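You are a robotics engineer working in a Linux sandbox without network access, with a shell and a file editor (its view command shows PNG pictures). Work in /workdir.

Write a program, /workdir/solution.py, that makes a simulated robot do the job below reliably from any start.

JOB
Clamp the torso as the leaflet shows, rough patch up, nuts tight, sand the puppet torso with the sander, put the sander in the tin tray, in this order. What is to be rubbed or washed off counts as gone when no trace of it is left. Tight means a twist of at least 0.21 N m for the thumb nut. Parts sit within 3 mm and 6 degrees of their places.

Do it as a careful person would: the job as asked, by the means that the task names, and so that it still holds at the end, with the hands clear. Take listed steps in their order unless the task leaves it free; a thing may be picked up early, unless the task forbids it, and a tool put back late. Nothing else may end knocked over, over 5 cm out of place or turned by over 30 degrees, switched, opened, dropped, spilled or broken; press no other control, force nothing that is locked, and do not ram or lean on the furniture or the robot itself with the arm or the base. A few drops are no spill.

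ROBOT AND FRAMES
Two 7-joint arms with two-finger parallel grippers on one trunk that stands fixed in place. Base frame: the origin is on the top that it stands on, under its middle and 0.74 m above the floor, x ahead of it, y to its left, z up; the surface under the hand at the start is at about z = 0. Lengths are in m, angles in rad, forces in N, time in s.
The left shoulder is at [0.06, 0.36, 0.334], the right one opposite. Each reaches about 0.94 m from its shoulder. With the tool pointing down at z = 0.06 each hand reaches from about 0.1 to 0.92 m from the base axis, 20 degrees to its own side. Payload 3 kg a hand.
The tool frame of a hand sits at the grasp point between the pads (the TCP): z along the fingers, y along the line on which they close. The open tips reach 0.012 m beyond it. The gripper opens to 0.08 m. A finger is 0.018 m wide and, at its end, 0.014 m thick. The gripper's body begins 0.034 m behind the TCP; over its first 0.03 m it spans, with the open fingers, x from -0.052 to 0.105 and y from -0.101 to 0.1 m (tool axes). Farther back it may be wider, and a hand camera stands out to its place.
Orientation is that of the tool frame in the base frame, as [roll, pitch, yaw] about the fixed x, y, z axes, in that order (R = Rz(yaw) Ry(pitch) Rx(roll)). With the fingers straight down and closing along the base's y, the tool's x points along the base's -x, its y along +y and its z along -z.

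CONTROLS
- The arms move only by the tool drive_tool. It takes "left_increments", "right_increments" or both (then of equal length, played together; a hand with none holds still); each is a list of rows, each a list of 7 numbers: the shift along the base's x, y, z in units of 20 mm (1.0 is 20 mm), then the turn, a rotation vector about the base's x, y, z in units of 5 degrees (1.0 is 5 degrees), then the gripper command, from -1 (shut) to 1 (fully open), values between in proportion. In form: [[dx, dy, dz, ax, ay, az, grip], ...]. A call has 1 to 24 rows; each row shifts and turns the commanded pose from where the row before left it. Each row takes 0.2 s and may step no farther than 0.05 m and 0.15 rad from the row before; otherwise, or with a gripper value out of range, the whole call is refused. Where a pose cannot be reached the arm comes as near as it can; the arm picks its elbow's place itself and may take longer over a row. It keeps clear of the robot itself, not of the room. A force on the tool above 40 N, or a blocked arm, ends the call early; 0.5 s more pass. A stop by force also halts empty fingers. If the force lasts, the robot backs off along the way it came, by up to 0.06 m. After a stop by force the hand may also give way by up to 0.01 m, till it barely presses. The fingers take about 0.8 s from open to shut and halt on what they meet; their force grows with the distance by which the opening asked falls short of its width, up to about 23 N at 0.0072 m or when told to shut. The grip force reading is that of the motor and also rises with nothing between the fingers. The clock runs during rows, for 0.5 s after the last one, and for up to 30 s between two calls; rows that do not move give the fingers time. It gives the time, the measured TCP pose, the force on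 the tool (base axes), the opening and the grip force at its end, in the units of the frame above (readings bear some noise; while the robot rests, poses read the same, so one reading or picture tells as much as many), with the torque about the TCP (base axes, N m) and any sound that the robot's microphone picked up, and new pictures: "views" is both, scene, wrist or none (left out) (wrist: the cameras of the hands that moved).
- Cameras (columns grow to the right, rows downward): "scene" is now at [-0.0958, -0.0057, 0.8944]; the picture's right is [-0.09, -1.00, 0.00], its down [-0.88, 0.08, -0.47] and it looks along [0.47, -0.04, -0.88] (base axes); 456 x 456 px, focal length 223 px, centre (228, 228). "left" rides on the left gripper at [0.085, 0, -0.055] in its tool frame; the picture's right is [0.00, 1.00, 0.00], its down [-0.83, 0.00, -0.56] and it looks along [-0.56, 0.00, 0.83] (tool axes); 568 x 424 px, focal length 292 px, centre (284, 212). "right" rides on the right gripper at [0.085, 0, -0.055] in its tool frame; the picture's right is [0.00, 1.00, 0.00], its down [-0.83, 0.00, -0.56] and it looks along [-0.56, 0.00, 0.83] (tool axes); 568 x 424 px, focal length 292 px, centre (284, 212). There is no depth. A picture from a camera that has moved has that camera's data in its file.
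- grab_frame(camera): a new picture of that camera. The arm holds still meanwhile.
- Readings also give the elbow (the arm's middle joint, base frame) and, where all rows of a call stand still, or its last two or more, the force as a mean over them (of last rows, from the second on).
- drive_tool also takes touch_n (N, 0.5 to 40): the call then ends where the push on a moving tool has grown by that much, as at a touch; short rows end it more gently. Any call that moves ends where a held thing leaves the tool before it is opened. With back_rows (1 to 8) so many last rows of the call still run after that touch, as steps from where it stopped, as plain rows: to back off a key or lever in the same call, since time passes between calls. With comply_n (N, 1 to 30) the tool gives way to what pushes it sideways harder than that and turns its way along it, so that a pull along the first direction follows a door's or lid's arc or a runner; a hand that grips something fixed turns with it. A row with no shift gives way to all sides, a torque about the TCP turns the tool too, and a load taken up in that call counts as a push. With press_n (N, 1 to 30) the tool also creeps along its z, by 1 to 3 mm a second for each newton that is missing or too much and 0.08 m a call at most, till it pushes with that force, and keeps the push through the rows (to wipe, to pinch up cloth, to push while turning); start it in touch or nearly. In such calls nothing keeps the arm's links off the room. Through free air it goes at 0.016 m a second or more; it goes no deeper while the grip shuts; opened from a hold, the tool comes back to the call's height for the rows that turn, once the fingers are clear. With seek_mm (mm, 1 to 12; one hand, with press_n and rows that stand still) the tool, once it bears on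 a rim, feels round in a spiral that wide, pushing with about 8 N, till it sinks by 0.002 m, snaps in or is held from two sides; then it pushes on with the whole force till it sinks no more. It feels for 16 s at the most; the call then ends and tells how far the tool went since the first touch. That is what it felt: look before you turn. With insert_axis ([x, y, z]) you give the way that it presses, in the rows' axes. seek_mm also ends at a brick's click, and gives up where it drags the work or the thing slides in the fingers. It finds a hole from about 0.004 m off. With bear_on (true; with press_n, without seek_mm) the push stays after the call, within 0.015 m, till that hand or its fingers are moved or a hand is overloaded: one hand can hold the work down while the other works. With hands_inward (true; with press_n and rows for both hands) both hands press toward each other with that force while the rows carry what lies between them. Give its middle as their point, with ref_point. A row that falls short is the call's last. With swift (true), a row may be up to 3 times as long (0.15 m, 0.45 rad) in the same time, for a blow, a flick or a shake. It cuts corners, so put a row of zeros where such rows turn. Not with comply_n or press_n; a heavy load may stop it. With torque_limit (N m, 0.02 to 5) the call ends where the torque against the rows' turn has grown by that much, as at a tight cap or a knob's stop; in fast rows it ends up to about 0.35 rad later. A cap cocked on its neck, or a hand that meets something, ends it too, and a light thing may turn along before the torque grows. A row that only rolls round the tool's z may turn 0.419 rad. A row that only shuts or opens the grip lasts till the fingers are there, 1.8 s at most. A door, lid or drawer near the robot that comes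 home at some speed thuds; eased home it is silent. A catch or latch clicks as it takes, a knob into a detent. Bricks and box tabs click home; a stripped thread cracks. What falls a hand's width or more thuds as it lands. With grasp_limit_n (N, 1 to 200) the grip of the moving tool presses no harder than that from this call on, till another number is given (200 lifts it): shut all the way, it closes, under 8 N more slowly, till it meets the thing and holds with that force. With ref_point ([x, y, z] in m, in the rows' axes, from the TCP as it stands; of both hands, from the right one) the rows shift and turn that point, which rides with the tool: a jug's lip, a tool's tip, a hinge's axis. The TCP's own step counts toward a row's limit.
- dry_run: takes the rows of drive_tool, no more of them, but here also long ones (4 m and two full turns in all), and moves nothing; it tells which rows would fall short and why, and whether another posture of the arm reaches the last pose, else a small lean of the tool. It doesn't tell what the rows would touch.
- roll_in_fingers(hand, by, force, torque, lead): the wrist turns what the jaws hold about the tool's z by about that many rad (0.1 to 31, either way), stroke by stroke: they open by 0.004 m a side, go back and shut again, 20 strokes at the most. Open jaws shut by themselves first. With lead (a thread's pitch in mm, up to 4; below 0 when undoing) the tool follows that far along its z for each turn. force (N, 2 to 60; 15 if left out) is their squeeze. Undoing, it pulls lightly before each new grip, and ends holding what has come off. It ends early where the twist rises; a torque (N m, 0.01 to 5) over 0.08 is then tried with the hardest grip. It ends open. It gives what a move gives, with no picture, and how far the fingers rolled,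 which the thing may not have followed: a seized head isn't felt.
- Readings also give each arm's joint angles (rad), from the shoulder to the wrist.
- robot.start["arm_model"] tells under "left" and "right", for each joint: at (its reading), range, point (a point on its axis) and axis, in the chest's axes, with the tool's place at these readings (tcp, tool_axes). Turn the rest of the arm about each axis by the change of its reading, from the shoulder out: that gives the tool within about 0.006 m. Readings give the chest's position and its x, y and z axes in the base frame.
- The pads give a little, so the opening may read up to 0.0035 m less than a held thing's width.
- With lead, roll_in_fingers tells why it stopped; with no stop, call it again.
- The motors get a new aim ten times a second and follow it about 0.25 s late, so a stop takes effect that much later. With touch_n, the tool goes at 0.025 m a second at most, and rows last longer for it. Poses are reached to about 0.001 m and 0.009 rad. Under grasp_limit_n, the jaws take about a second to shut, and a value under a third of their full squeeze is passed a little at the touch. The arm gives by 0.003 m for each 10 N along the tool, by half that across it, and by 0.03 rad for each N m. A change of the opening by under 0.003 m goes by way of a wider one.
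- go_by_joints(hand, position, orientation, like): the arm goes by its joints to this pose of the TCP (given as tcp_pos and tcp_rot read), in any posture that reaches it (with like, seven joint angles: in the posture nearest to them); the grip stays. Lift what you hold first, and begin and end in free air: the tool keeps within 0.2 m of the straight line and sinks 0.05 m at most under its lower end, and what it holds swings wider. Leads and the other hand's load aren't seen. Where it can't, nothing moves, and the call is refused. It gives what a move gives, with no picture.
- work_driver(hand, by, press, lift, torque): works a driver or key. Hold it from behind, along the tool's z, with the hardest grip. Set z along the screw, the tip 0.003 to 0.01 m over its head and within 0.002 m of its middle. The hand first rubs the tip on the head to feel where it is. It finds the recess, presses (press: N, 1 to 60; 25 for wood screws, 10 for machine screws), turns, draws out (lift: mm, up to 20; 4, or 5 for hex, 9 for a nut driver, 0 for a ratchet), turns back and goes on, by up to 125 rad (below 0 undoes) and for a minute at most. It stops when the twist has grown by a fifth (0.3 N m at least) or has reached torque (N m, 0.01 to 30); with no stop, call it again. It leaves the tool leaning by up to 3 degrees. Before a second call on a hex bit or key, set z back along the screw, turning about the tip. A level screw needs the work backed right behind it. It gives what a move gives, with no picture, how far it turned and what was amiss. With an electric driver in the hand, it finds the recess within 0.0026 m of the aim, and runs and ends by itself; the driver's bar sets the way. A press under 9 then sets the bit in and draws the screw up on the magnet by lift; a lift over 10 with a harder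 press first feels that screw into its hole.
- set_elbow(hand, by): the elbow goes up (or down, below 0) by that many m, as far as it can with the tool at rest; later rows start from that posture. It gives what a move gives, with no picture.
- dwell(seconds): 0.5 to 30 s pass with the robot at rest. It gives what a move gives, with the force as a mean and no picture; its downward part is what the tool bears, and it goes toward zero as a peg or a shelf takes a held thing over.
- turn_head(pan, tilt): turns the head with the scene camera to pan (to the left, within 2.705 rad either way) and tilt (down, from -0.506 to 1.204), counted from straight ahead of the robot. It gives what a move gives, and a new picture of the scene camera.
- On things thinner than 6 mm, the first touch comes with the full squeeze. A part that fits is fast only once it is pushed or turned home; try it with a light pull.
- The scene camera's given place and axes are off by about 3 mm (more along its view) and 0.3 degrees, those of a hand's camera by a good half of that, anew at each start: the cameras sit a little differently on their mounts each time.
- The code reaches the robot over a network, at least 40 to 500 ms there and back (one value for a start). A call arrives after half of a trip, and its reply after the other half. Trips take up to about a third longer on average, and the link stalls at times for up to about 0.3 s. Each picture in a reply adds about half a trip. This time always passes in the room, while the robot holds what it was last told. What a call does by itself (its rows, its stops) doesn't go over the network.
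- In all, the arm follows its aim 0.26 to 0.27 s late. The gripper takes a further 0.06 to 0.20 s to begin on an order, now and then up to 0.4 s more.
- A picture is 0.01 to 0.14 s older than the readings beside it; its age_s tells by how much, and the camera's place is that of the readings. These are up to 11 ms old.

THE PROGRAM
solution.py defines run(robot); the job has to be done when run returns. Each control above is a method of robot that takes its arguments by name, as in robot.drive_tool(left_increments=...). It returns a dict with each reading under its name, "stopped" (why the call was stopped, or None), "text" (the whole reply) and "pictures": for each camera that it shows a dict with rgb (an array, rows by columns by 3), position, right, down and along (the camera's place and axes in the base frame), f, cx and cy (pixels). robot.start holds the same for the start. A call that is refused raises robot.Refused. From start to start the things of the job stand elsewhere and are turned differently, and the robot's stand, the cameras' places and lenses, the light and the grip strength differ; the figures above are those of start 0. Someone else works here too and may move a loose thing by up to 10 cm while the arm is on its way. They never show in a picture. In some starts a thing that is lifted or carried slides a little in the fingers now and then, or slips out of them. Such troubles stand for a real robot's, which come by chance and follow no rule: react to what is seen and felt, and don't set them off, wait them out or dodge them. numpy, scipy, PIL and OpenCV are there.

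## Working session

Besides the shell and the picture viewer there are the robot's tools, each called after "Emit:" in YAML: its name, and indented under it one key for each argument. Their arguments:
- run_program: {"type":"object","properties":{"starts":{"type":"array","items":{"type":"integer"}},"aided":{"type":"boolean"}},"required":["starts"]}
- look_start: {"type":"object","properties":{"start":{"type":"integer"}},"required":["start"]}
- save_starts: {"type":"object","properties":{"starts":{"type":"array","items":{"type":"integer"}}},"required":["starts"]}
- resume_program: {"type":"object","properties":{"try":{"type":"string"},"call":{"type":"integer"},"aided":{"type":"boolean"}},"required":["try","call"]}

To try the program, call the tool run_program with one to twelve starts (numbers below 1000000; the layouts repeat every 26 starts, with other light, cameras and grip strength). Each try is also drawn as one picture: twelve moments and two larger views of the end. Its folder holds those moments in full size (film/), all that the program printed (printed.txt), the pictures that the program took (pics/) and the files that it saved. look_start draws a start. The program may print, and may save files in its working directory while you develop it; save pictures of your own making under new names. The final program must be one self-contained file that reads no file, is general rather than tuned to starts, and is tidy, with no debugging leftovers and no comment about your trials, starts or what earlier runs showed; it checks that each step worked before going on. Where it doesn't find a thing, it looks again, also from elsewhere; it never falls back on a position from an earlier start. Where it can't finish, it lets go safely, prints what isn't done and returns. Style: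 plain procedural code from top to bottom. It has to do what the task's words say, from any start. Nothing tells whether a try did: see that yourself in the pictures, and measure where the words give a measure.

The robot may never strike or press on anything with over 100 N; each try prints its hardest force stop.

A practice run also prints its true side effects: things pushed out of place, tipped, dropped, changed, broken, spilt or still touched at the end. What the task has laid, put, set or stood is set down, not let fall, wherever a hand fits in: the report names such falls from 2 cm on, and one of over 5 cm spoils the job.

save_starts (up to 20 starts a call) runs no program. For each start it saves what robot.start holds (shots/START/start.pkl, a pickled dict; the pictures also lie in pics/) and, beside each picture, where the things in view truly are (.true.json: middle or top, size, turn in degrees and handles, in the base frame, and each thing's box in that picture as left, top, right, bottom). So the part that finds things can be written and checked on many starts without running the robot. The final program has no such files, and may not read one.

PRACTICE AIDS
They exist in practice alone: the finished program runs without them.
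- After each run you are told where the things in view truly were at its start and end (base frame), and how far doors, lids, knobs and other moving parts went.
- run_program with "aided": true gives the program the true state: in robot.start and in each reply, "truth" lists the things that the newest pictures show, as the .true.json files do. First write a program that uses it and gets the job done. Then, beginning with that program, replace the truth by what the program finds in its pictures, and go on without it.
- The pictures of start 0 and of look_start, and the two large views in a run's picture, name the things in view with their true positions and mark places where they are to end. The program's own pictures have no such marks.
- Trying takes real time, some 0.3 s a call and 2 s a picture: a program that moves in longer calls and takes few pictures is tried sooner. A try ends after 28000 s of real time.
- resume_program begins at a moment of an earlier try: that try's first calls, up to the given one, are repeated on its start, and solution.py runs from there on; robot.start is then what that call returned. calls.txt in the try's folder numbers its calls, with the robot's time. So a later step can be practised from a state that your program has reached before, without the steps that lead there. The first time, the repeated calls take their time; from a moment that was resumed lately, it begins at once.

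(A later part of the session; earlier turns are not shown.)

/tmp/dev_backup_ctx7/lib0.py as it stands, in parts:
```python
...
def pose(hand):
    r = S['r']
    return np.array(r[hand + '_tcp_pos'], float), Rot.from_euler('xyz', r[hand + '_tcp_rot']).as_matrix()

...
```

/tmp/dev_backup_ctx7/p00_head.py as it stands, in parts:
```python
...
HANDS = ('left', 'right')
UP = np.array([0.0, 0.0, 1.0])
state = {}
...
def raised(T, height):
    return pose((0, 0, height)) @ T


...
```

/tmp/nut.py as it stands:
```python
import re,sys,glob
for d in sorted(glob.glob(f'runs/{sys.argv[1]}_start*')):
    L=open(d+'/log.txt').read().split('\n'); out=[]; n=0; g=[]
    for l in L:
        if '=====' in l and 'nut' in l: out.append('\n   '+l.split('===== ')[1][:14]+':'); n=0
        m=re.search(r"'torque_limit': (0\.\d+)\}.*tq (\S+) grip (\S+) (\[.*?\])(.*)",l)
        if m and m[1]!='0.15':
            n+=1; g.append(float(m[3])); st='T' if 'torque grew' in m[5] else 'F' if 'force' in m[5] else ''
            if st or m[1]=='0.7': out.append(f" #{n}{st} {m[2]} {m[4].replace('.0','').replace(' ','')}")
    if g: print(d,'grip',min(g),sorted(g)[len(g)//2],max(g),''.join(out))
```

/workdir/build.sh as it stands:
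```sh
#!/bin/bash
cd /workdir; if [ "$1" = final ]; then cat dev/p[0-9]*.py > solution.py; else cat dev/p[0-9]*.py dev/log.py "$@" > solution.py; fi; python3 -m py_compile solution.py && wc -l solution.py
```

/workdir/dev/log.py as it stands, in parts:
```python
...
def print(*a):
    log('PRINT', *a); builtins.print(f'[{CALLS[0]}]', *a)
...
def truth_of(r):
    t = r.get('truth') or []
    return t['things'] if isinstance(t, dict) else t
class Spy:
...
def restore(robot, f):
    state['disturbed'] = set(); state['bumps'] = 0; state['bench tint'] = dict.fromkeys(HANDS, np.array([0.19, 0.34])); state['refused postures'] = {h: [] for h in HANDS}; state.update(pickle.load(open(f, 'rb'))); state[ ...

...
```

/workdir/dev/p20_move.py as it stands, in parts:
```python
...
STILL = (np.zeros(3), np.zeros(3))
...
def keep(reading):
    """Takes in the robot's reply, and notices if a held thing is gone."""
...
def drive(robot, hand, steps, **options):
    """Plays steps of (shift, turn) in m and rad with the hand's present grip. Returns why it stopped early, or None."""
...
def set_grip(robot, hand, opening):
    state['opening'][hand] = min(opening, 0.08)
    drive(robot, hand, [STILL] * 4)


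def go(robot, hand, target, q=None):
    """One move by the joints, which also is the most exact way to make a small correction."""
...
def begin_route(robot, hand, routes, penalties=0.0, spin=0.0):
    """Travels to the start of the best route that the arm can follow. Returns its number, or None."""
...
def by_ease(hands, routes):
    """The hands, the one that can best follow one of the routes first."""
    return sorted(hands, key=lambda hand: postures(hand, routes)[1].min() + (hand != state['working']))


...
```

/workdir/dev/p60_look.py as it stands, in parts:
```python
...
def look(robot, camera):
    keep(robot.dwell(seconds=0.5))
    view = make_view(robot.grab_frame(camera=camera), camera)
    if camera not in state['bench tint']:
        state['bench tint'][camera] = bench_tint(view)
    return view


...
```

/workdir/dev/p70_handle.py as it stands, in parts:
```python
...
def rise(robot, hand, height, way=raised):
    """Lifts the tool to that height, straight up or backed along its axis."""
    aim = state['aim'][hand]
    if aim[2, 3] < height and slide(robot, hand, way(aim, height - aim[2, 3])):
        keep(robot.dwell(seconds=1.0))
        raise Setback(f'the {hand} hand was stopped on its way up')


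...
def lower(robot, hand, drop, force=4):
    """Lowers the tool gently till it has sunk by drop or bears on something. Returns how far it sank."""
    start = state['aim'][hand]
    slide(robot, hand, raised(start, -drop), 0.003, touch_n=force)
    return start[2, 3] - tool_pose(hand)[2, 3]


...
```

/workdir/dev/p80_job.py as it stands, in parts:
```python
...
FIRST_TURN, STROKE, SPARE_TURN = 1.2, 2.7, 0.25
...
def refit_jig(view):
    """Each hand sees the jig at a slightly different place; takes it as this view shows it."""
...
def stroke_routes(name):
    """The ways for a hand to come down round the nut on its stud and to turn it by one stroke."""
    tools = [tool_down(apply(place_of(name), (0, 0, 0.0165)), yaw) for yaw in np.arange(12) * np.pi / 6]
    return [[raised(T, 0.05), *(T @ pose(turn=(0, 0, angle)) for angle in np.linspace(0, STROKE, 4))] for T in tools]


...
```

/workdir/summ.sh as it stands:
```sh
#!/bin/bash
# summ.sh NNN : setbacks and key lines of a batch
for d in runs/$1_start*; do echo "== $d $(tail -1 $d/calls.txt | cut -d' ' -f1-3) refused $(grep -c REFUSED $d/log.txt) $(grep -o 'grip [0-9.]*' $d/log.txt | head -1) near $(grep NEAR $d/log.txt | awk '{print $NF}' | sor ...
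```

Emit:
run_program:
  starts: [38,51,52,53,54,55,56,57,58,59,60,61]
  aided: true

```text
start 38: the program ran to its end; ended at 1069 s after 561 calls; force stops 0; side effects: none; picture: runs/060_start38/film.png
truly, at the start (base frame, m): waist cradle middle [0.193, 0.025, 0.017], turned -51.0 degrees; puppet torso middle [0.202, 0.238, 0.032], turned 5.0 degrees; clamp bar middle [0.383, -0.278, 0.013], turned -2.0 degrees; thumb nut middle [0.324, -0.461, 0.009], turned -18.0 degrees; thumb nut middle [0.213, -0.281, 0.009], turned 176.0 degrees; sander middle [0.472, -0.15, 0.016], turned 36.0 degrees; jig tray top [0.582, -0.295, 0.004], turned -80.0 degrees; leaflet middle [0.534, 0.05, 0.133], turned -54.0 degrees; tin tray middle [0.582, -0.295, 0.009], turned -80.0 degrees; torso rest middle [0.212, 0.22, 0.014], turned -28.0 degrees
truly, at the end (base frame, m): waist cradle middle [0.26, -0.054, 0.035], turned -54.0 degrees; puppet torso middle [0.288, -0.094, 0.052], turned -54.0 degrees; clamp bar middle [0.259, -0.054, 0.065], turned -54.0 degrees; thumb nut middle [0.225, -0.079, 0.086], turned 63.0 degrees; thumb nut middle [0.294, -0.03, 0.086], turned -26.0 degrees; sander middle [0.584, -0.296, 0.02], turned 160.0 degrees; jig tray top [0.582, -0.295, 0.004], turned -80.0 degrees
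[561] The torso is clamped and sanded, and the sander is in the tray.

start 51: the program ran to its end; ended at 1086 s after 567 calls; force stops 0; side effects: none; picture: runs/060_start51/film.png
truly, at the start (base frame, m): waist cradle middle [0.084, -0.126, 0.017], turned -138.0 degrees; puppet torso middle [0.074, 0.166, 0.023], turned -65.0 degrees; clamp bar middle [0.337, -0.483, 0.013], turned 53.0 degrees; thumb nut middle [0.328, -0.248, 0.009], turned 113.0 degrees; thumb nut middle [0.182, -0.249, 0.009], turned 36.0 degrees; sander middle [0.407, -0.242, 0.016], turned 31.0 degrees; jig tray top [0.549, -0.39, 0.004], turned -70.0 degrees; leaflet middle [0.534, 0.05, 0.133], turned -54.0 degrees; tin tray middle [0.549, -0.39, 0.009], turned -70.0 degrees
truly, at the end (base frame, m): waist cradle middle [0.259, -0.055, 0.035], turned -55.0 degrees; puppet torso middle [0.288, -0.095, 0.052], turned -54.0 degrees; clamp bar middle [0.259, -0.055, 0.065], turned 125.0 degrees; thumb nut middle [0.294, -0.03, 0.086], turned 124.0 degrees; thumb nut middle [0.225, -0.079, 0.086], turned -72.0 degrees; sander middle [0.549, -0.391, 0.02], turned -10.0 degrees; jig tray top [0.549, -0.389, 0.004], turned -70.0 degrees
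[567] The torso is clamped and sanded, and the sander is in the tray.

start 52: the program ran to its end; ended at 1147 s after 527 calls; force stops 0; side effects: none; picture: runs/060_start52/film.png
truly, at the start (base frame, m): waist cradle middle [0.262, 0.109, 0.017], turned -71.0 degrees; puppet torso middle [0.419, 0.271, 0.031], turned -96.0 degrees; clamp bar middle [0.151, -0.12, 0.013], turned 132.0 degrees; thumb nut middle [0.195, 0.037, 0.009], turned -43.0 degrees; thumb nut middle [0.197, -0.289, 0.009], turned 11.0 degrees; sander middle [0.24, -0.214, 0.016], turned 145.0 degrees; jig tray top [0.386, -0.406, 0.004], turned -67.0 degrees; leaflet middle [0.623, -0.128, 0.133], turned -98.0 degrees; torso rest middle [0.419, 0.272, 0.014], turned -96.0 degrees; tin tray middle [0.386, -0.406, 0.009], turned -67.0 degrees
truly, at the end (base frame, m): waist cradle middle [0.357, -0.01, 0.035], turned -99.0 degrees; puppet torso middle [0.349, -0.059, 0.052], turned -99.0 degrees; clamp bar middle [0.356, -0.01, 0.065], turned 81.0 degrees; thumb nut middle [0.315, -0.004, 0.086], turned -105.0 degrees; thumb nut middle [0.398, -0.017, 0.086], turned -72.0 degrees; sander middle [0.387, -0.407, 0.02], turned -68.0 degrees; jig tray top [0.386, -0.406, 0.004], turned -67.0 degrees
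[527] The torso is clamped and sanded, and the sander is in the tray.

start 53: the program ran to its end; ended at 1233 s after 588 calls; force stops 0; side effects: none; picture: runs/060_start53/film.png
truly, at the start (base frame, m): waist cradle middle [0.078, -0.103, 0.017], turned 142.0 degrees; puppet torso middle [0.116, 0.12, 0.03], turned 175.0 degrees; clamp bar middle [0.354, -0.278, 0.013], turned 0.0 degrees; thumb nut middle [0.193, -0.181, 0.009], turned 114.0 degrees; thumb nut middle [0.119, -0.211, 0.009], turned 118.0 degrees; sander middle [0.255, -0.432, 0.016], turned -114.0 degrees; jig tray top [0.548, -0.288, 0.004], turned -68.0 degrees; leaflet middle [0.534, 0.05, 0.133], turned -54.0 degrees; tin tray middle [0.548, -0.288, 0.009], turned -68.0 degrees
truly, at the end (base frame, m): waist cradle middle [0.26, -0.055, 0.035], turned -54.0 degrees; puppet torso middle [0.289, -0.095, 0.052], turned -54.0 degrees; clamp bar middle [0.259, -0.055, 0.065], turned 126.0 degrees; thumb nut middle [0.294, -0.03, 0.086], turned -55.0 degrees; thumb nut middle [0.225, -0.079, 0.086], turned 93.0 degrees; sander middle [0.551, -0.288, 0.02], turned -158.0 degrees; jig tray top [0.549, -0.288, 0.004], turned -68.0 degrees
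[174] Setback in "screw the first nut on": the hand met something on its way down to the first nut
[587] The torso is clamped and sanded, and the sander is in the tray.

start 54: the program ran to its end; ended at 865 s after 512 calls; force stops 0; side effects: none; picture: runs/060_start54/film.png
truly, at the start (base frame, m): waist cradle middle [0.129, -0.072, 0.017], turned 161.0 degrees; puppet torso middle [0.238, 0.307, 0.025], turned 125.0 degrees; clamp bar middle [0.296, -0.303, 0.013], turned -118.0 degrees; thumb nut middle [0.292, -0.382, 0.009], turned 22.0 degrees; thumb nut middle [0.39, -0.209, 0.009], turned 91.0 degrees; sander middle [0.484, -0.16, 0.016], turned 51.0 degrees; jig tray top [0.466, -0.307, 0.004], turned -87.0 degrees; leaflet middle [0.534, 0.05, 0.133], turned -54.0 degrees; tin tray middle [0.466, -0.307, 0.009], turned -87.0 degrees; torso rest middle [0.211, 0.214, 0.014], turned -71.0 degrees
truly, at the end (base frame, m): waist cradle middle [0.259, -0.054, 0.035], turned 126.0 degrees; puppet torso middle [0.288, -0.095, 0.052], turned -54.0 degrees; clamp bar middle [0.26, -0.054, 0.065], turned -54.0 degrees; thumb nut middle [0.225, -0.079, 0.086], turned 11.0 degrees; thumb nut middle [0.294, -0.03, 0.086], turned 102.0 degrees; sander middle [0.467, -0.309, 0.02], turned -178.0 degrees; jig tray top [0.466, -0.307, 0.004], turned -87.0 degrees
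[512] The torso is clamped and sanded, and the sander is in the tray.

start 55: the program ran to its end; ended at 1276 s after 639 calls; force stops 0; side effects: none; picture: runs/060_start55/film.png
truly, at the start (base frame, m): waist cradle middle [0.183, 0.121, 0.017], turned 30.0 degrees; puppet torso middle [0.342, 0.308, 0.023], turned -79.0 degrees; clamp bar middle [0.108, -0.203, 0.013], turned -123.0 degrees; thumb nut middle [0.255, -0.291, 0.009], turned 59.0 degrees; thumb nut middle [0.134, -0.124, 0.009], turned 1.0 degrees; sander middle [0.342, -0.258, 0.016], turned -27.0 degrees; jig tray top [0.31, -0.416, 0.004], turned -60.0 degrees; leaflet middle [0.554, -0.13, 0.133], turned -99.0 degrees; torso rest middle [0.435, 0.186, 0.014], turned -99.0 degrees
truly, at the end (base frame, m): waist cradle middle [0.286, -0.01, 0.035], turned -99.0 degrees; puppet torso middle [0.278, -0.059, 0.052], turned -99.0 degrees; clamp bar middle [0.286, -0.011, 0.065], turned 81.0 degrees; thumb nut middle [0.245, -0.004, 0.086], turned 47.0 degrees; thumb nut middle [0.328, -0.017, 0.086], turned -42.0 degrees; sander middle [0.311, -0.417, 0.02], turned 90.0 degrees; jig tray top [0.31, -0.416, 0.004], turned -60.0 degrees
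[639] The torso is clamped and sanded, and the sander is in the tray.

start 56: the program ran to its end; ended at 1051 s after 560 calls; force stops 0; side effects: none; picture: runs/060_start56/film.png
truly, at the start (base frame, m): waist cradle middle [0.137, -0.094, 0.017], turned -141.0 degrees; puppet torso middle [0.216, 0.236, 0.031], turned -71.0 degrees; clamp bar middle [0.211, -0.272, 0.013], turned -120.0 degrees; thumb nut middle [0.373, -0.284, 0.009], turned 135.0 degrees; thumb nut middle [0.255, -0.391, 0.009], turned -85.0 degrees; sander middle [0.511, -0.198, 0.016], turned 59.0 degrees; jig tray top [0.505, -0.414, 0.004], turned -130.0 degrees; leaflet middle [0.534, 0.05, 0.133], turned -54.0 degrees; tin tray middle [0.505, -0.414, 0.009], turned -130.0 degrees; torso rest middle [0.216, 0.236, 0.014], turned -71.0 degrees
truly, at the end (base frame, m): waist cradle middle [0.26, -0.055, 0.035], turned -54.0 degrees; puppet torso middle [0.289, -0.096, 0.052], turned -54.0 degrees; clamp bar middle [0.26, -0.054, 0.065], turned 126.0 degrees; thumb nut middle [0.294, -0.03, 0.086], turned 110.0 degrees; thumb nut middle [0.225, -0.079, 0.086], turned -60.0 degrees; sander middle [0.505, -0.413, 0.02], turned -10.0 degrees; jig tray top [0.505, -0.414, 0.004], turned -130.0 degrees
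[559] The torso is clamped and sanded, and the sander is in the tray.

start 57: the program ran to its end; ended at 976 s after 474 calls; force stops 1, the hardest at 40 N; side effects: none; picture: runs/060_start57/film.png
truly, at the start (base frame, m): waist cradle middle [0.122, -0.087, 0.017], turned -64.0 degrees; puppet torso middle [0.244, 0.175, 0.031], turned -84.0 degrees; clamp bar middle [0.263, -0.304, 0.013], turned 91.0 degrees; thumb nut middle [0.412, -0.301, 0.009], turned -46.0 degrees; thumb nut middle [0.405, -0.384, 0.009], turned 166.0 degrees; sander middle [0.21, -0.214, 0.016], turned 126.0 degrees; jig tray top [0.616, -0.335, 0.004], turned -79.0 degrees; leaflet middle [0.584, 0.05, 0.133], turned -54.0 degrees; tin tray middle [0.616, -0.335, 0.009], turned -79.0 degrees; torso rest middle [0.244, 0.176, 0.014], turned -84.0 degrees
truly, at the end (base frame, m): waist cradle middle [0.31, -0.054, 0.035], turned -54.0 degrees; puppet torso middle [0.339, -0.095, 0.052], turned -54.0 degrees; clamp bar middle [0.309, -0.055, 0.065], turned 126.0 degrees; thumb nut middle [0.344, -0.03, 0.086], turned -31.0 degrees; thumb nut middle [0.275, -0.079, 0.086], turned 177.0 degrees; sander middle [0.616, -0.334, 0.02], turned -167.0 degrees; jig tray top [0.616, -0.335, 0.004], turned -79.0 degrees
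[474] The torso is clamped and sanded, and the sander is in the tray.

start 58: the program ran to its end; ended at 1093 s after 605 calls; force stops 0; side effects: none; picture: runs/060_start58/film.png
truly, at the start (base frame, m): waist cradle middle [0.173, 0.091, 0.017], turned 168.0 degrees; puppet torso middle [0.429, 0.238, 0.03], turned 121.0 degrees; clamp bar middle [0.187, -0.198, 0.013], turned -113.0 degrees; sander middle [0.368, -0.204, 0.016], turned 2.0 degrees; jig tray top [0.44, -0.345, 0.004], turned -120.0 degrees; leaflet middle [0.625, -0.06, 0.133], turned -99.0 degrees; torso rest middle [0.439, 0.248, 0.014], turned -131.0 degrees; tin tray middle [0.44, -0.345, 0.009], turned -120.0 degrees
truly, at the end (base frame, m): waist cradle middle [0.357, 0.06, 0.035], turned 81.0 degrees; puppet torso middle [0.349, 0.012, 0.052], turned -99.0 degrees; clamp bar middle [0.357, 0.061, 0.065], turned -99.0 degrees; thumb nut middle [0.315, 0.067, 0.086], turned 105.0 degrees; thumb nut middle [0.398, 0.054, 0.086], turned -74.0 degrees; sander middle [0.44, -0.348, 0.02], turned -60.0 degrees; jig tray top [0.44, -0.345, 0.004], turned -120.0 degrees
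[164] Setback in "lay the torso in the cradle": the torso slipped out of the fingers
[228] Setback in "lay the torso in the cradle": the torso does not go down to its place
[605] The torso is clamped and sanded, and the sander is in the tray.

start 59: the program ran to its end; ended at 1290 s after 649 calls; force stops 0; side effects: none; picture: runs/060_start59/film.png
truly, at the start (base frame, m): waist cradle middle [0.142, -0.086, 0.017], turned 8.0 degrees; puppet torso middle [0.114, 0.169, 0.031], turned -90.0 degrees; clamp bar middle [0.259, -0.434, 0.013], turned 16.0 degrees; thumb nut middle [0.226, -0.213, 0.009], turned -137.0 degrees; thumb nut middle [0.242, -0.278, 0.009], turned -27.0 degrees; sander middle [0.411, -0.255, 0.016], turned -67.0 degrees; jig tray top [0.486, -0.397, 0.004], turned -23.0 degrees; leaflet middle [0.539, 0.043, 0.133], turned -53.0 degrees; tin tray middle [0.486, -0.397, 0.009], turned -23.0 degrees
truly, at the end (base frame, m): waist cradle middle [0.26, -0.054, 0.035], turned -54.0 degrees; puppet torso middle [0.289, -0.095, 0.052], turned -55.0 degrees; clamp bar middle [0.26, -0.054, 0.065], turned 126.0 degrees; thumb nut middle [0.294, -0.03, 0.086], turned -28.0 degrees; thumb nut middle [0.225, -0.079, 0.086], turned -87.0 degrees; sander middle [0.485, -0.396, 0.02], turned -172.0 degrees; jig tray top [0.486, -0.397, 0.004], turned -23.0 degrees
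[91] Setback in "lay the torso in the cradle": the torso slipped out of the fingers
[113] Setback in "lay the torso in the cradle": the torso slipped out of the fingers
[649] The torso is clamped and sanded, and the sander is in the tray.

start 60: the program ran to its end; ended at 1144 s after 568 calls; force stops 0; side effects: none; picture: runs/060_start60/film.png
truly, at the start (base frame, m): waist cradle middle [0.268, 0.01, 0.017], turned 152.0 degrees; puppet torso middle [0.574, 0.123, 0.024], turned 112.0 degrees; clamp bar middle [0.245, -0.368, 0.013], turned -40.0 degrees; sander middle [0.34, -0.429, 0.016], turned -20.0 degrees; jig tray top [0.41, -0.57, 0.004], turned -86.0 degrees; torso rest middle [0.519, 0.047, 0.014], turned -84.0 degrees; leaflet middle [0.625, -0.272, 0.133], turned -99.0 degrees; tin tray middle [0.41, -0.57, 0.009], turned -86.0 degrees
truly, at the end (base frame, m): waist cradle middle [0.357, -0.152, 0.035], turned -99.0 degrees; puppet torso middle [0.349, -0.201, 0.052], turned -99.0 degrees; clamp bar middle [0.357, -0.152, 0.065], turned 81.0 degrees; thumb nut middle [0.398, -0.159, 0.086], turned 76.0 degrees; thumb nut middle [0.315, -0.145, 0.086], turned -104.0 degrees; sander middle [0.412, -0.571, 0.02], turned -57.0 degrees; jig tray top [0.41, -0.57, 0.004], turned -86.0 degrees
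[568] The torso is clamped and sanded, and the sander is in the tray.

start 61: the program ran to its end; ended at 1010 s after 458 calls; force stops 0; side effects: none; picture: runs/060_start61/film.png
truly, at the start (base frame, m): waist cradle middle [0.384, 0.132, 0.017], turned 45.0 degrees; puppet torso middle [0.504, 0.254, 0.032], turned -91.0 degrees; clamp bar middle [0.292, -0.247, 0.013], turned 57.0 degrees; thumb nut middle [0.13, -0.081, 0.009], turned -151.0 degrees; thumb nut middle [0.226, -0.377, 0.009], turned 154.0 degrees; sander middle [0.431, -0.257, 0.016], turned -29.0 degrees; jig tray top [0.42, -0.409, 0.004], turned -138.0 degrees; leaflet middle [0.625, -0.13, 0.133], turned -99.0 degrees; tin tray middle [0.42, -0.409, 0.009], turned -138.0 degrees; torso rest middle [0.517, 0.235, 0.014], turned -81.0 degrees
truly, at the end (base frame, m): waist cradle middle [0.356, -0.01, 0.035], turned 81.0 degrees; puppet torso middle [0.349, -0.059, 0.052], turned -99.0 degrees; clamp bar middle [0.357, -0.01, 0.065], turned 81.0 degrees; thumb nut middle [0.315, -0.004, 0.086], turned -100.0 degrees; thumb nut middle [0.398, -0.017, 0.086], turned 141.0 degrees; sander middle [0.425, -0.406, 0.02], turned -47.0 degrees; jig tray top [0.42, -0.409, 0.004], turned -138.0 degrees
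[458] The torso is clamped and sanded, and the sander is in the tray.
```

```bash
cd /workdir; ./summ.sh 060; python3 /tmp/nut.py 060 | cut -c1-170; grep -h "SWING" runs/060_start*/log.txt | head -20;  grep  "NEAR" runs/060_start*/log.txt | head -20
```

```text
== runs/060_start38 561 1069.0 s refused 0 grip 28.2 near 24 swings 26
== runs/060_start51 567 1085.4 s refused 0 grip 36.3 near  swings 51
== runs/060_start52 527 1147.2 s refused 0 grip 41.8 near  swings 38
== runs/060_start53 587 1232.7 s refused 1 grip 30.3 near  swings 24
[174]   drive l {'touch_n': 6} [ 116.3 -193.1   59.6] F [ 0.5 -0.2  0.6] gap 50.3 stopped in row 20 (left hand): the arm was blocked (arm near the robot's body) 
[174] PRINT Setback in "screw the first nut on": the hand met something on its way down to the first nut
== runs/060_start54 512 865.3 s refused 0 grip 19.8 near 25 swings 31
== runs/060_start55 639 1275.8 s refused 0 grip 35.8 near  swings 36
== runs/060_start56 559 1050.7 s refused 1 grip 29.1 near  swings 26
== runs/060_start57 474 975.9 s refused 0 grip 41.0 near  swings 4
[368]   drive r  [276.1 -80.1  95.1] F [-2.1 -0.9  2.2] gap 30.3 stopped in row 1 (right hand): the force on the tool passed its limit at 40 N (the readings are from afte
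== runs/060_start58 605 1093.2 s refused 0 grip 35.4 near  swings 28
[164]   go_by l  [429.5 429.8 147.2] F [-0.7 -0.5  0.2] gap 0.0 heard: thud / stopped (left hand): the held thing left the tool 
[164] PRINT Setback in "lay the torso in the cradle": the torso slipped out of the fingers
[228] PRINT Setback in "lay the torso in the cradle": the torso does not go down to its place
== runs/060_start59 649 1289.9 s refused 0 grip 36.9 near  swings 28
[91] PRINT Setback in "lay the torso in the cradle": the torso slipped out of the fingers
[113]   drive r  [107.9 175.6 152.8] F [-0.8 -0.2  0. ] gap 0.0 heard: thud / stopped in row 7 (right hand): the held thing left the tool 
[113] PRINT Setback in "lay the torso in the cradle": the torso slipped out of the fingers
== runs/060_start60 568 1143.4 s refused 0 grip 29.4 near  swings 36
== runs/060_start61 458 1010.2 s refused 0 grip 27.8 near 16 swings 60
runs/060_start38 grip 27.2 27.9 28.6 
   screw the firs: #14T -0.06 [75] #15T -0.09 [77] #16 0.22 [68] #17 0.33 [66]
   screw the seco: #14T 0.12 [66,0] #15T -0.04 [66,-10] #16 0.26 [66,-25] #17 0.24 [66,-26]
   retighten the : #1 0.13 [64,-26] #2 0.17 [63,-26]
runs/060_start51 grip 35.3 36.0 36.6 
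   screw the firs: #14T -0.12 [-53] #15T -0.07 [-60] #16 0.34 [-69] #17 0.3 [-70]
   screw the seco: #14T -0.18 [132,-70] #15T 0.02 [126,-70] #16 0.09 [125,-70] #17 0.22 [124,-70]
   retighten the : #1 0.41 [124,-71] #2 0.29 [124,-72]
runs/060_start52 grip 41.2 42.1 42.4 
   screw the firs: #14T 0.12 [-78] #15T 0.09 [-78] #16 0.2 [-102] #17 0.4 [-103]
   screw the seco: #14T 0.02 [-103,-51] #15T -0.02 [-103,-51] #16 0.34 [-103,-71] #17 0.27 [-103,-72]
   retighten the : #1 0.35 [-104,-72] #2 0.45 [-105,-72]
runs/060_start53 grip 29.2 30.0 30.4 
   screw the firs: #14T 0.1 [120] #15T -0.05 [110] #16 0.09 [96] #17 0.15 [96]
   screw the seco: #14T -0.07 [-40,96] #15T 0.04 [-31,96] #16 0.26 [-54,96] #17 0.25 [-55,96]
   retighten the : #1 0.36 [-55,94] #2 0.4 [-55,93]
runs/060_start54 grip 19.4 20.0 20.8 
   screw the firs: #14T -0.03 [25] #15T -0.19 [23] #16 0.01 [18] #17 0.03 [17]
   screw the seco: #14T -0.07 [17,103] #15T 0.11 [17,103] #16 0.06 [17,103] #17 0.15 [17,102]
   retighten the : #1 0.04 [14,102] #2 0.09 [11,102]
runs/060_start55 grip 35.5 36.0 36.5 
   screw the firs: #14T -0.11 [66] #15T -0.16 [63] #16 0.52 [50] #17 0.54 [49]
   screw the seco: #14T -0.01 [49,-34] #15T -0.18 [49,-38] #16 0.29 [49,-41] #17 0.31 [49,-42]
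   retighten the : #1 0.32 [48,-42] #2 0.17 [47,-42]
runs/060_start56 grip 28.3 29.0 29.8 
   screw the firs: #14T -0.21 [-38] #15T -0.06 [-34] #16 0.3 [-53] #17 0.22 [-55]
   screw the seco: #14T 0.01 [128,-55] #15T -0.25 [117,-55] #16 0.34 [112,-55] #17 0.4 [110,-55]
   retighten the : #1 0.18 [110,-60] #2 0.23 [110,-60]
runs/060_start57 grip 39.3 40.9 41.5 
   screw the firs: #14T 0.14 [-158] #15T -0.05 [-161] #16 0.2 [178] #17 0.32 [177]
   screw the seco: #14T -0.03 [-8,177] #15T -0.05 [-10,177] #16T -0.21 [-30,177] #17T -0.22 [-31,177]
   retighten the : #1T -0.19 [-31,177] #2T -0.41 [-31,177]
runs/060_start58 grip 34.3 35.0 35.5 
   screw the firs: #14T 0.11 [131] #15T 0.01 [127] #16 0.38 [108] #17 0.28 [107]
   screw the seco: #14T -0.14 [106,-54] #15T 0.06 [107,-52] #16 0.13 [107,-73] #17 0.27 [107,-74]
   retighten the : #1 0.2 [106,-74] #2 0.37 [105,-74]
runs/060_start59 grip 36.4 37.1 38.1 
   screw the firs: #14T 0.07 [-59] #15T -0.13 [-67] #16 0.31 [-84] #17 0.26 [-84]
   screw the seco: #14T -0.05 [-11,-85] #15T -0.15 [-18,-85] #16 0.24 [-27,-84] #17 0.18 [-28,-84]
   retighten the : #1 0.49 [-28,-86] #2 0.31 [-28,-87]
runs/060_start60 grip 28.4 29.0 29.7 
   screw the firs: #14T 0.0 [-80] #15T 0.04 [-84] #16 0.21 [-101] #17 0.03 [-103]
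   screw the seco: #14T -0.07 [92,-103] #15T -0.13 [87,-103] #16 0.13 [78,-103] #17 0.25 [76,-103]
   retighten the : #1 0.34 [76,-104] #2 0.34 [76,-104]
runs/060_start61 grip 27.2 28.0 28.6 
   screw the firs: #14T 0.02 [-86] #15T -0.04 [-87] #16 0.38 [-94] #17 0.24 [-97]
   screw the seco: #14T 0.05 [-97,164] #15T -0.17 [-97,153] #16 0.13 [-97,142] #17 0.23 [-97,141]
   retighten the : #1 0.28 [-98,141] #2 0.23 [-100,141]
[148] SWING right [-0.7 -5.   1.2  0.6  1.9  4.4 -1.4] [  2.4  -2.2   1.3  29.    0.6   4.7 -12.2] 191
[178] SWING right [-0.1 -4.8  1.6  0.1  4.3  4.5 -3. ] [-3.9 -2.3  1.  29.  -1.1  6.6 -3.8] 148
[187] SWING right [-0.7 -4.7  1.5  1.   3.9  3.5 -3.6] [ 4.6 -1.3 -0.5 28.1 -3.9  5.5 -9.7] 164
[228] SWING left [ -5.4   0.6   4.9  -0.1  -3.4   0.3 -24.5] [  5.3   3.    6.2  24.8  -4.2   4.4 -27.6] 183
[230] SWING left [ 4.9 -0.6 -4.5  0.2  3.1 -0.4 24.9] [10.2  2.4  1.8 25.  -1.1  4.  -2.8] 193
[232] SWING left [ -4.6   0.6   4.2  -0.2  -2.9   0.4 -25. ] [  5.5   3.    6.   24.8  -4.    4.5 -27.8] 182
[240] SWING left [ -4.5   0.6   4.1  -0.2  -2.9   0.4 -25. ] [  5.4   3.    6.1  24.8  -4.1   4.5 -27.7] 183
[242] SWING left [ 5.  -0.6 -4.5  0.2  3.1 -0.4 24.8] [10.3  2.4  1.6 25.  -0.9  4.1 -2.9] 194
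[244] SWING left [ -4.8   0.6   4.4  -0.2  -3.2   0.4 -24.7] [  5.5   3.    6.1  24.8  -4.1   4.5 -27.7] 183
[246] SWING left [ 4.9 -0.6 -4.5  0.1  3.1 -0.4 24.8] [10.3  2.4  1.6 25.  -1.   4.  -2.9] 194
[248] SWING left [ -4.9   0.6   4.5  -0.2  -3.2   0.4 -24.7] [  5.4   3.    6.2  24.8  -4.1   4.4 -27.7] 183
[252] SWING left [ -4.5   0.6   4.1  -0.1  -2.9   0.3 -25. ] [  5.3   3.    6.2  24.8  -4.1   4.5 -27.7] 183
[256] SWING left [ -4.5   0.6   4.1  -0.1  -2.9   0.4 -24.9] [  5.2   3.    6.2  24.8  -4.2   4.5 -27.6] 182
[258] SWING left [ 4.9 -0.6 -4.5  0.2  3.2 -0.4 24.7] [10.2  2.4  1.8 25.  -1.   4.1 -2.9] 193
[260] SWING left [ -4.9   0.7   4.5  -0.2  -3.2   0.4 -24.6] [  5.3   3.    6.2  24.8  -4.1   4.5 -27.6] 183
[262] SWING left [ 4.9 -0.7 -4.5  0.2  3.1 -0.5 24.8] [10.1  2.4  1.8 25.  -1.   4.1 -2.8] 194
[264] SWING left [ -4.9   0.7   4.5  -0.2  -3.2   0.4 -24.7] [  5.2   3.    6.3  24.8  -4.2   4.5 -27.6] 184
[270] SWING left [ 4.5 -0.6 -4.1  0.2  2.9 -0.4 25. ] [ 9.7  2.4  2.2 25.  -1.3  4.1 -2.6] 194
[276] SWING left [ -4.5   0.6   4.1  -0.2  -2.9   0.4 -25. ] [  5.1   3.    6.3  24.8  -4.2   4.4 -27.6] 182
[278] SWING left [ 4.5 -0.6 -4.1  0.2  2.9 -0.3 25.1] [ 9.7  2.4  2.2 25.  -1.3  4.1 -2.6] 193
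runs/060_start38/log.txt:[482] NEAR right drive_tool 24
runs/060_start38/log.txt:[483] NEAR right go_by_joints 25
runs/060_start38/log.txt:[484] NEAR right drive_tool 25
runs/060_start54/log.txt:[90] NEAR right go_by_joints 25
runs/060_start61/log.txt:[401] NEAR right drive_tool 17
runs/060_start61/log.txt:[402] NEAR right go_by_joints 16
runs/060_start61/log.txt:[403] NEAR right drive_tool 16
```

```bash
cd /workdir; awk -F'[][]' '$2>=160 && $2<=186' runs/060_start53/log.txt | cut -c1-200 | grep -v best_grasp; echo; awk -F'[][]' '$2>=160 && $2<=232' runs/060_start58/log.txt | cut -c1-170 | grep -v "best_grasp\|lie \["
```

```text
[160] v032 left
[160] load bar True 2 1.0 moved [-0.7  0.1  0.2] r[0.  0.1 0.1] err [-0.4 -0.6  0.2] yaw -54/126.0 tilt 0/0
[160] refit_jig [0.87, 0.87] [285.3 -91.8   0. ] r[  0.    0.  -54.2]
[161]   drive l {'touch_n': 4} [230.8 -76.5 104.2] F [ 0.2  0.6 -0.1] gap 25.3 stopped in row 8 (left hand): TOUCH 
[162]   drive l {'touch_n': 4} [230.3 -75.9  78.9] F [-0.2  0.3  0.8] gap 25.3 stopped in row 10 (left hand): TOUCH 
[163]   drive l  [230.3 -75.9  78.8] F [ 0.6 -0.1  0.1] gap 39.6  
[164]   drive l  [230.1 -75.9 140.3] F [ 0.3 -0.1  0.2] gap 39.6  
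[166] v033 left
[166] refit_jig [0.85, 0.85] [285.6 -91.6   0. ] r[  0.    0.  -54.3]
[166] check bar True 0.85 0.98 [-45.    0.2  52.8] r[ 0.9 -0.2  0.1] err [ 0.3 -0.1  0.9] yaw -54/126.0 tilt 1/0
[166] ===== screw the first nut on t 302.7 cpu 52
[169]   drive l  [ 114.4 -155.1  140.9] F [-0.5 -0.3 -0.3] gap 50.3  
[171] v034 left
[171] search first nut 1.0 [ 118.7 -211.1    0. ] r[  -0.    -0.  -150.2] err [-0.3 -0.1 -0.5] yaw -150/118.0 tilt 0/0
[171] REFUSED go_by_joints it found no way there; nothing moved
[173] v035 left
[174]   drive l {'touch_n': 6} [ 116.3 -193.1   59.6] F [ 0.5 -0.2  0.6] gap 50.3 stopped in row 20 (left hand): the arm was blocked (arm near the robot's body) 
[174] PRINT Setback in "screw the first nut on": the hand met something on its way down to the first nut
[175]   drive l  [ 114.6 -156.6  144.7] F [0.  0.1 0. ] gap 50.3  
[178]   drive l  [ 156.8 -183.6  141.3] F [-0.6 -0.2 -0.1] gap 50.3  
[180] v036 left
[180] search first nut 0.95 [ 118.2 -211.8    0. ] r[ 0.   0.  87.3] err [-0.8 -0.8 -0.5] yaw 87/118.0 tilt 0/0
[181]   go_by l  [ 132.3 -201.6   61.1] F [ 1.  -0.1  0.4] gap 50.3  
[183] v037 left
[184]   drive l {'touch_n': 6} [ 117.9 -212.    16.5] F [0.  0.6 0.5] gap 50.3  
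[185]   go_by l  [ 117.7 -211.8   16.7] F [-0.4 -0.1 -0.2] gap 50.3  
[186]   drive l  [ 118.2 -211.6   16.5] F [-0.2  0.6  0.4] gap 30.7  

[160]   drive l  [455.4 194.7  26.4] F [-0.4  0.4  0.3] gap 50.2  
[161]   drive l  [451.7 180.6 146. ] F [-0.1 -1.3 -1.1] gap 49.6  
[163] v034 left
[163] load torso True 51 0.98 moved [-0.3 -0.1 -0.9] r[ -2.3 -10.9   1. ] err [ 0.5 -0.1  0.2] yaw 139/139.0 tilt 8/8
[164]   go_by l  [429.5 429.8 147.2] F [-0.7 -0.5  0.2] gap 0.0 heard: thud / stopped (left hand): the held thing left the tool 
[164] PRINT Setback in "lay the torso in the cradle": the torso slipped out of the fingers
[165]   drive l  [429.5 429.8 147.1] F [0.  0.1 0.2] gap 13.9  
[169] v035 left
[169] search torso 0.99 [453.7 419.   22.7] r[  -5.3    0.3 -156.7] 
[172]   drive l  [482.9 429.4 153.3] F [-0.7  0.  -1. ] gap 75.9  
[174] v036 left
[174] search torso 0.9 [453.6 419.   22.8] r[  -5.2   -1.1 -156.7] err [ 0.6  1.  -0.2] yaw -157/-157.0 tilt 4/4
[175]   go_by l  [477.3 429.2  73.2] F [ 0.1  0.3 -0.1] gap 75.9  
[177] v037 left
[177] search torso 0.74 [453.5 419.5  23. ] r[  -5.5   -1.  -156.8] err [ 0.5  1.5 -0. ] yaw -157/-157.0 tilt 4/4
[178]   drive l {'touch_n': 6} [475.1 428.6  28.8] F [-0.7  0.9  0.3] gap 75.9  
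[179]   go_by l  [474.9 428.7  27.7] F [-0.1 -0.8 -0.8] gap 75.9  
[180]   drive l  [475.  428.7  27.7] F [ 0.1 -0.2 -0.1] gap 56.8  
[181]   drive l  [483.3 431.9 147.9] F [-0.8  0.3 -2.3] gap 56.8  
[183] v038 left
[183] load torso True 51 0.87 moved [ 0.4 -0.8  0.2] r[-0.2 -0.1 -0.2] err [0.8 1.5 0.5] yaw -157/-156.0 tilt 4/4
[187] v039 left
[187] load torso True 51 0.95 moved [-7.4  0.8  0.9] r[0.  4.9 0.2] err [-0.2  1.   0.7] yaw -100/-100.0 tilt 5/5
[187] refit_jig [0.85, 0.85] [350.   16.5   0. ] r[ -0.   -0.  -99.3]
[188]   go_by l  [354.6  41.9  84.2] F [ 0.2 -0.5 -1.7] gap 55.8  
[190] v040 left
[190] load torso True 2 0.93 moved [ 0.2 -0.3 -0.4] r[-0.  -0.   0.1] err [-0.3  1.5  0.6] yaw -99/-99.0 tilt 0/0
[190] refit_jig [0.79, 0.79] [349.7  16.7   0. ] r[ -0.   -0.  -99.3]
[191]   go_by l  [354.2  42.1  93.1] F [ 0.  -0.2 -1.2] gap 55.3  
[192]   go_by l  [354.   41.6  83.4] F [-0.3  0.4 -1.7] gap 55.3  
[194] v041 left
[194] load torso True 51 0.96 moved [-2.8  0.3  0.4] r[-0.  3. -0.] err [-0.1  1.1  0.2] yaw -99/-99.0 tilt 3/3
[194] refit_jig [0.71, 0.74] [349.6  16.7   0. ] r[ -0.   -0.  -99.4]
[195]   go_by l  [354.4  44.9  94.2] F [-0.6 -1.  -2.2] gap 55.3  
[196]   go_by l  [354.7  44.7  83.4] F [ 0.3  0.  -1.3] gap 55.3  
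[198] v042 left
[198] load torso True 51 0.93 moved [-0.6 -0.3  0.1] r[-0.  0. -0.] err [-0.   0.9  0.9] yaw -99/-99.0 tilt 0/0
[198] refit_jig [0.73, 0.73] [349.5  16.6   0. ] r[ -0.   -0.  -99.3]
[199]   drive l {'touch_n': 4} [355.   44.   71.1] F [ 0.8 -1.6  0.1] gap 55.3 stopped in row 7 (left hand): TOUCH 
[200]   drive l {'touch_n': 4} [355.   44.   71.1] F [-0.5 -1.2  0.9] gap 55.3 stopped in row 2 (left hand): TOUCH 
[201]   drive l  [354.1  45.2  86. ] F [ 0.3  0.  -1.8] gap 55.3  
[203] v043 left
[203] load torso True 2 0.93 moved [ 0.5  0.  -0.3] r[0.  0.1 0.1] err [-0.5  1.6  0.6] yaw -99/-99.0 tilt 0/0
[203] refit_jig [0.7, 0.71] [349.5  16.8   0. ] r[ -0.   -0.  -99.3]
[204]   go_by l  [355.6  45.2  93.8] F [-0.6  0.3 -0.6] gap 55.3  
[205]   go_by l  [355.8  44.3  83.5] F [-0.7  0.1 -2.3] gap 55.3  
[207] v044 left
[207] load torso True 51 0.93 moved [-0.1 -0.3  0.2] r[ 0.   0.  -0.1] err [0.2 1.4 1. ] yaw -99/-99.0 tilt 0/0
[207] refit_jig [0.78, 0.79] [349.5  16.7   0. ] r[ -0.   -0.  -99.4]
[208]   drive l {'touch_n': 4} [355.8  44.2  73.3] F [ 0.3 -1.7 -1.9] gap 55.3 stopped in row 6 (left hand): TOUCH 
[209]   drive l {'touch_n': 4} [355.9  43.2  70.2] F [ 0.1 -3.6 -2.1] gap 55.3 stopped in row 3 (left hand): TOUCH 
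[210]   drive l {'touch_n': 4} [355.7  43.2  69.9] F [ 0.5 -3.9 -1.2] gap 55.3 stopped in row 2 (left hand): TOUCH 
[211]   drive l  [355.7  44.3  86.7] F [ 0.5 -1.1 -1.4] gap 55.3  
[213] v045 left
[213] load torso True 51 0.94 moved [-0.1  0.5 -0.2] r[-0.1  0.1 -0. ] err [0.3 1.4 1.2] yaw -99/-99.0 tilt 0/0
[213] refit_jig [0.69, 0.7] [349.5  16.9   0. ] r[ -0.   -0.  -99.5]
[214]   go_by l  [352.6  45.4  83.4] F [ 0.6  0.5 -1.1] gap 55.3  
[216] v046 left
[216] load torso True 2 0.93 moved [-0.   0.   0.2] r[ 0.  0. -0.] err [0.4 1.8 0.9] yaw -99/-99.0 tilt 0/0
[216] refit_jig [0.77, 0.79] [349.7  16.7   0. ] r[ -0.   -0.  -99.3]
[217]   drive l {'touch_n': 4} [352.7  44.4  73.1] F [ 0.2 -1.2 -0.7] gap 55.3 stopped in row 6 (left hand): TOUCH 
[218]   drive l {'touch_n': 4} [352.6  44.4  72.4] F [ 0.4 -1.5 -1.7] gap 55.3 stopped in row 2 (left hand): TOUCH 
[219]   drive l  [352.4  45.7  86.2] F [-0.2  0.4 -0.4] gap 55.3  
[221] v047 left
[221] load torso True 2 0.93 moved [-0.2  0.1 -0.1] r[-0.   0.1  0. ] err [-0.1  0.7  0.7] yaw -100/-99.0 tilt 0/0
[221] refit_jig [0.77, 0.77] [349.7  16.5   0. ] r[ -0.   -0.  -99.3]
[222]   go_by l  [354.2  45.4  93.6] F [ 0.2 -0.1 -1. ] gap 55.3  
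[223]   go_by l  [354.6  45.8  83.1] F [ 0.4 -0.1 -0.2] gap 55.3  
[225] v048 left
[225] load torso True 2 0.92 moved [ 0.1 -0.2 -0. ] r[ 0.1  0.1 -0. ] err [0.1 1.1 0.9] yaw -100/-99.0 tilt 0/0
[225] refit_jig [0.73, 0.72] [349.6  16.8   0. ] r[ -0.   -0.  -99.4]
[226]   drive l {'touch_n': 4} [354.5  44.9  77.7] F [ 0.8 -1.6 -0.6] gap 55.3 stopped in row 4 (left hand): TOUCH 
[227]   drive l {'touch_n': 4} [354.5  44.8  77.4] F [-0.2 -1.  -0.7] gap 55.3 stopped in row 2 (left hand): TOUCH 
[228]   drive l  [353.7  45.5  86.3] F [ 0.5 -0.2 -1. ] gap 55.3  
[228] PRINT Setback in "lay the torso in the cradle": the torso does not go down to its place
[229]   drive l  [354.3  44.3 145.1] F [-0.3  0.2 -0.4] gap 55.3  
```

```bash
cd /workdir; grep "=====\|torque_limit" runs/060_start54/log.txt | cut -c1-175 | awk '/second nut on/{p=1} p' | head -32 | sed 's/drive . //; s/F \[[^]]*\]//; s/stopped in row/row/'; ls runs/060_start54/*.pk; ls dev/*.py | tr '\n' ' '
```

```text
[276] ===== screw the second nut on t 450.9 cpu 49
[308]   {'press_n': 3, 'torque_limit': 0.15} [293.5 -30.4 104.9]  gap 31.3 tq -0.02 grip 20.5 [17.0, 57.0]  
[320]   {'torque_limit': 0.25} [292.5 -29.3  93.8]  gap 31.3 tq 0.03 grip 19.8 [17.0, -98.0]  
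[324]   {'torque_limit': 0.25} [292.7 -29.8  94.4]  gap 31.2 tq -0.02 grip 19.7 [17.0, 107.0]  
[328]   {'torque_limit': 0.25} [292.3 -29.5  94.2]  gap 31.2 tq 0.0 grip 20.0 [17.0, -47.0]  
[332]   {'torque_limit': 0.25} [292.2 -29.5  94.1]  gap 31.2 tq -0.02 grip 20.2 [17.0, 158.0]  
[336]   {'torque_limit': 0.25} [292.3 -29.6  94.6]  gap 30.8 tq -0.03 grip 20.2 [17.0, 3.0]  
[340]   {'torque_limit': 0.25} [292.  -29.4  94.3]  gap 30.8 tq -0.03 grip 20.0 [17.0, -152.0]  
[344]   {'torque_limit': 0.25} [292.6 -29.5  94.5]  gap 30.9 tq 0.03 grip 19.9 [17.0, 52.0]  
[348]   {'torque_limit': 0.25} [292.5 -29.5  94. ]  gap 31.5 tq 0.02 grip 19.4 [17.0, -102.0]  
[352]   {'torque_limit': 0.25} [293.3 -30.   94.3]  gap 30.6 tq 0.0 grip 20.2 [17.0, 110.0]  
[356]   {'torque_limit': 0.25} [293.  -29.7  94.2]  gap 31.1 tq -0.04 grip 20.1 [17.0, -45.0]  
[360]   {'torque_limit': 0.25} [292.7 -29.6  94.5]  gap 31.5 tq -0.01 grip 19.7 [17.0, 157.0]  
[364]   {'torque_limit': 0.25} [292.7 -29.7  94. ]  gap 31.2 tq -0.01 grip 20.2 [17.0, 2.0]  
[368]   {'torque_limit': 0.25} [293.1 -29.9  93.9]  gap 30.9 tq 0.03 grip 19.9 [17.0, -157.0]  
[372]   {'torque_limit': 0.25} [292.4 -30.9  95.3]  gap 30.9 tq -0.07 grip 20.1 [17.0, 103.0] row 8 (right hand): the torque grew by the amou
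[376]   {'torque_limit': 0.25} [293.1 -29.2  95.2]  gap 31.2 tq 0.11 grip 20.0 [17.0, 103.0] row 3 (right hand): the torque grew by the amoun
[380]   {'torque_limit': 0.7} [292.5 -29.7  95.4]  gap 31.4 tq 0.06 grip 20.4 [17.0, 103.0]  
[384]   {'torque_limit': 0.7} [293.1 -29.6  95.1]  gap 31.2 tq 0.15 grip 20.0 [17.0, 102.0]  
[388] ===== retighten the first nut t 655.1 cpu 56
[404]   {'torque_limit': 0.7} [224.2 -78.5  95.3]  gap 30.9 tq 0.04 grip 20.0 [14.0, 102.0]  
[408]   {'torque_limit': 0.7} [224.9 -78.9  95.1]  gap 31.2 tq 0.09 grip 20.4 [11.0, 102.0]  
[412] ===== check the torso in the clamp t 693.2 cpu 59
[417] ===== sand the rough patch t 702.2 cpu 59
[495] ===== put the sander in the tray t 839.7 cpu 84
[504] ===== check the torso again t 852.1 cpu 85
[508] ===== take the hands clear t 857.5 cpu 86
runs/060_start54/state0.pk
runs/060_start54/state116.pk
runs/060_start54/state152.pk
runs/060_start54/state16.pk
runs/060_start54/state276.pk
runs/060_start54/state388.pk
runs/060_start54/state412.pk
runs/060_start54/state417.pk
runs/060_start54/state495.pk
runs/060_start54/state504.pk
runs/060_start54/state508.pk
runs/060_start54/state68.pk
dev/crop.py dev/devlib.py dev/ex1.py dev/ex10.py dev/ex11.py dev/ex12.py dev/ex13.py dev/ex14.py dev/ex15.py dev/ex2.py dev/ex3.py dev/ex4.py dev/ex5.py dev/ex6.py dev/ex7.py dev/ex8.py dev/ex9.py dev/exlib.py dev/exlib2.py dev/lib0.py dev/log.py dev/models_dev.py dev/mont.py dev/offlib.py dev/ov.py dev/p00_head.py dev/p10_kin.py dev/p20_move.py dev/p30_fit.py dev/p40_shapes.py dev/p45_see.py dev/p50_grasp.py dev/p60_look.py dev/p70_handle.py dev/p80_job.py dev/r1.py dev/r2.py dev/r3.py dev/r4.py dev/r5.py dev/r6.py dev/r7.py dev/r8.py dev/r9.py dev/sub.py dev/t10.py dev/t11.py dev/t12.py dev/t13.py dev/t14.py dev/t15.py dev/t16.py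 dev/t2.py dev/t20.py dev/t21.py dev/t22.py dev/t23.py dev/t24.py dev/t25.py dev/t26.py dev/t27.py dev/t28.py dev/t29.py dev/t3.py dev/t30.py dev/t31.py dev/t32.py dev/t33.py dev/t34.py dev/t35.py dev/t36.py dev/t37.py dev/t38.py dev/t39.py dev/t4.py dev/t40.py dev/t41.py dev/t42.py dev/t43.py dev/t44.py dev/t45.py dev/t46.py dev/t47.py dev/t48.py dev/t49.py dev/t5.py dev/t50.py dev/t51.py dev/t6.py dev/t60.py dev/t61.py dev/t62.py dev/t7.py dev/t8.py dev/t9.py dev/t_kin.py dev/topple.py dev/topview.py 
```

```bash
cd /workdir; cat > dev/r10.py <<'EOF'

def run(robot):
    robot = Spy(robot); restore(robot, '/workdir/runs/060_start54/state412.pk')
    def yaws(): return [t['yaw'] for t in truth_of(state['reading']) if t['name'] == 'thumb nut']
    for name in ('second nut', 'first nut'):
        hand = by_ease(HANDS, stroke_routes(name))[0]
        number = begin_route(robot, hand, stroke_routes(name), spin=STROKE + SPARE_TURN)
        set_grip(robot, hand, 0.048); refit_jig(look(robot, hand))
        start = stroke_routes(name)[number][1] @ pose(turn=(0, 0, 1.2))
        go(robot, hand, raised(start, 0.025)); lower(robot, hand, 0.025); go(robot, hand, start)
        keep(robot.dwell(seconds=1.0)); out = [f"free {state['reading'][hand + '_ft_torque'][2]} {yaws()}"]
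        set_grip(robot, hand, 0)
        drive(robot, hand, [(np.zeros(3), 0.05 * UP)] * 16 + [STILL] * 3)
        out.append(f"back {state['reading'][hand + '_ft_torque'][2]} {yaws()}")
        for k in range(22):
            drive(robot, hand, [(np.zeros(3), -0.02 * UP)] * 3 + [STILL] * 3)
            out.append(f"{state['reading'][hand + '_ft_torque'][2]}{yaws()}")
        print(name, hand, ' '.join(out))
        set_grip(robot, hand, 0.048); rise(robot, hand, 0.15)
EOF
./build.sh dev/r10.py
```

```text
1874 solution.py
```

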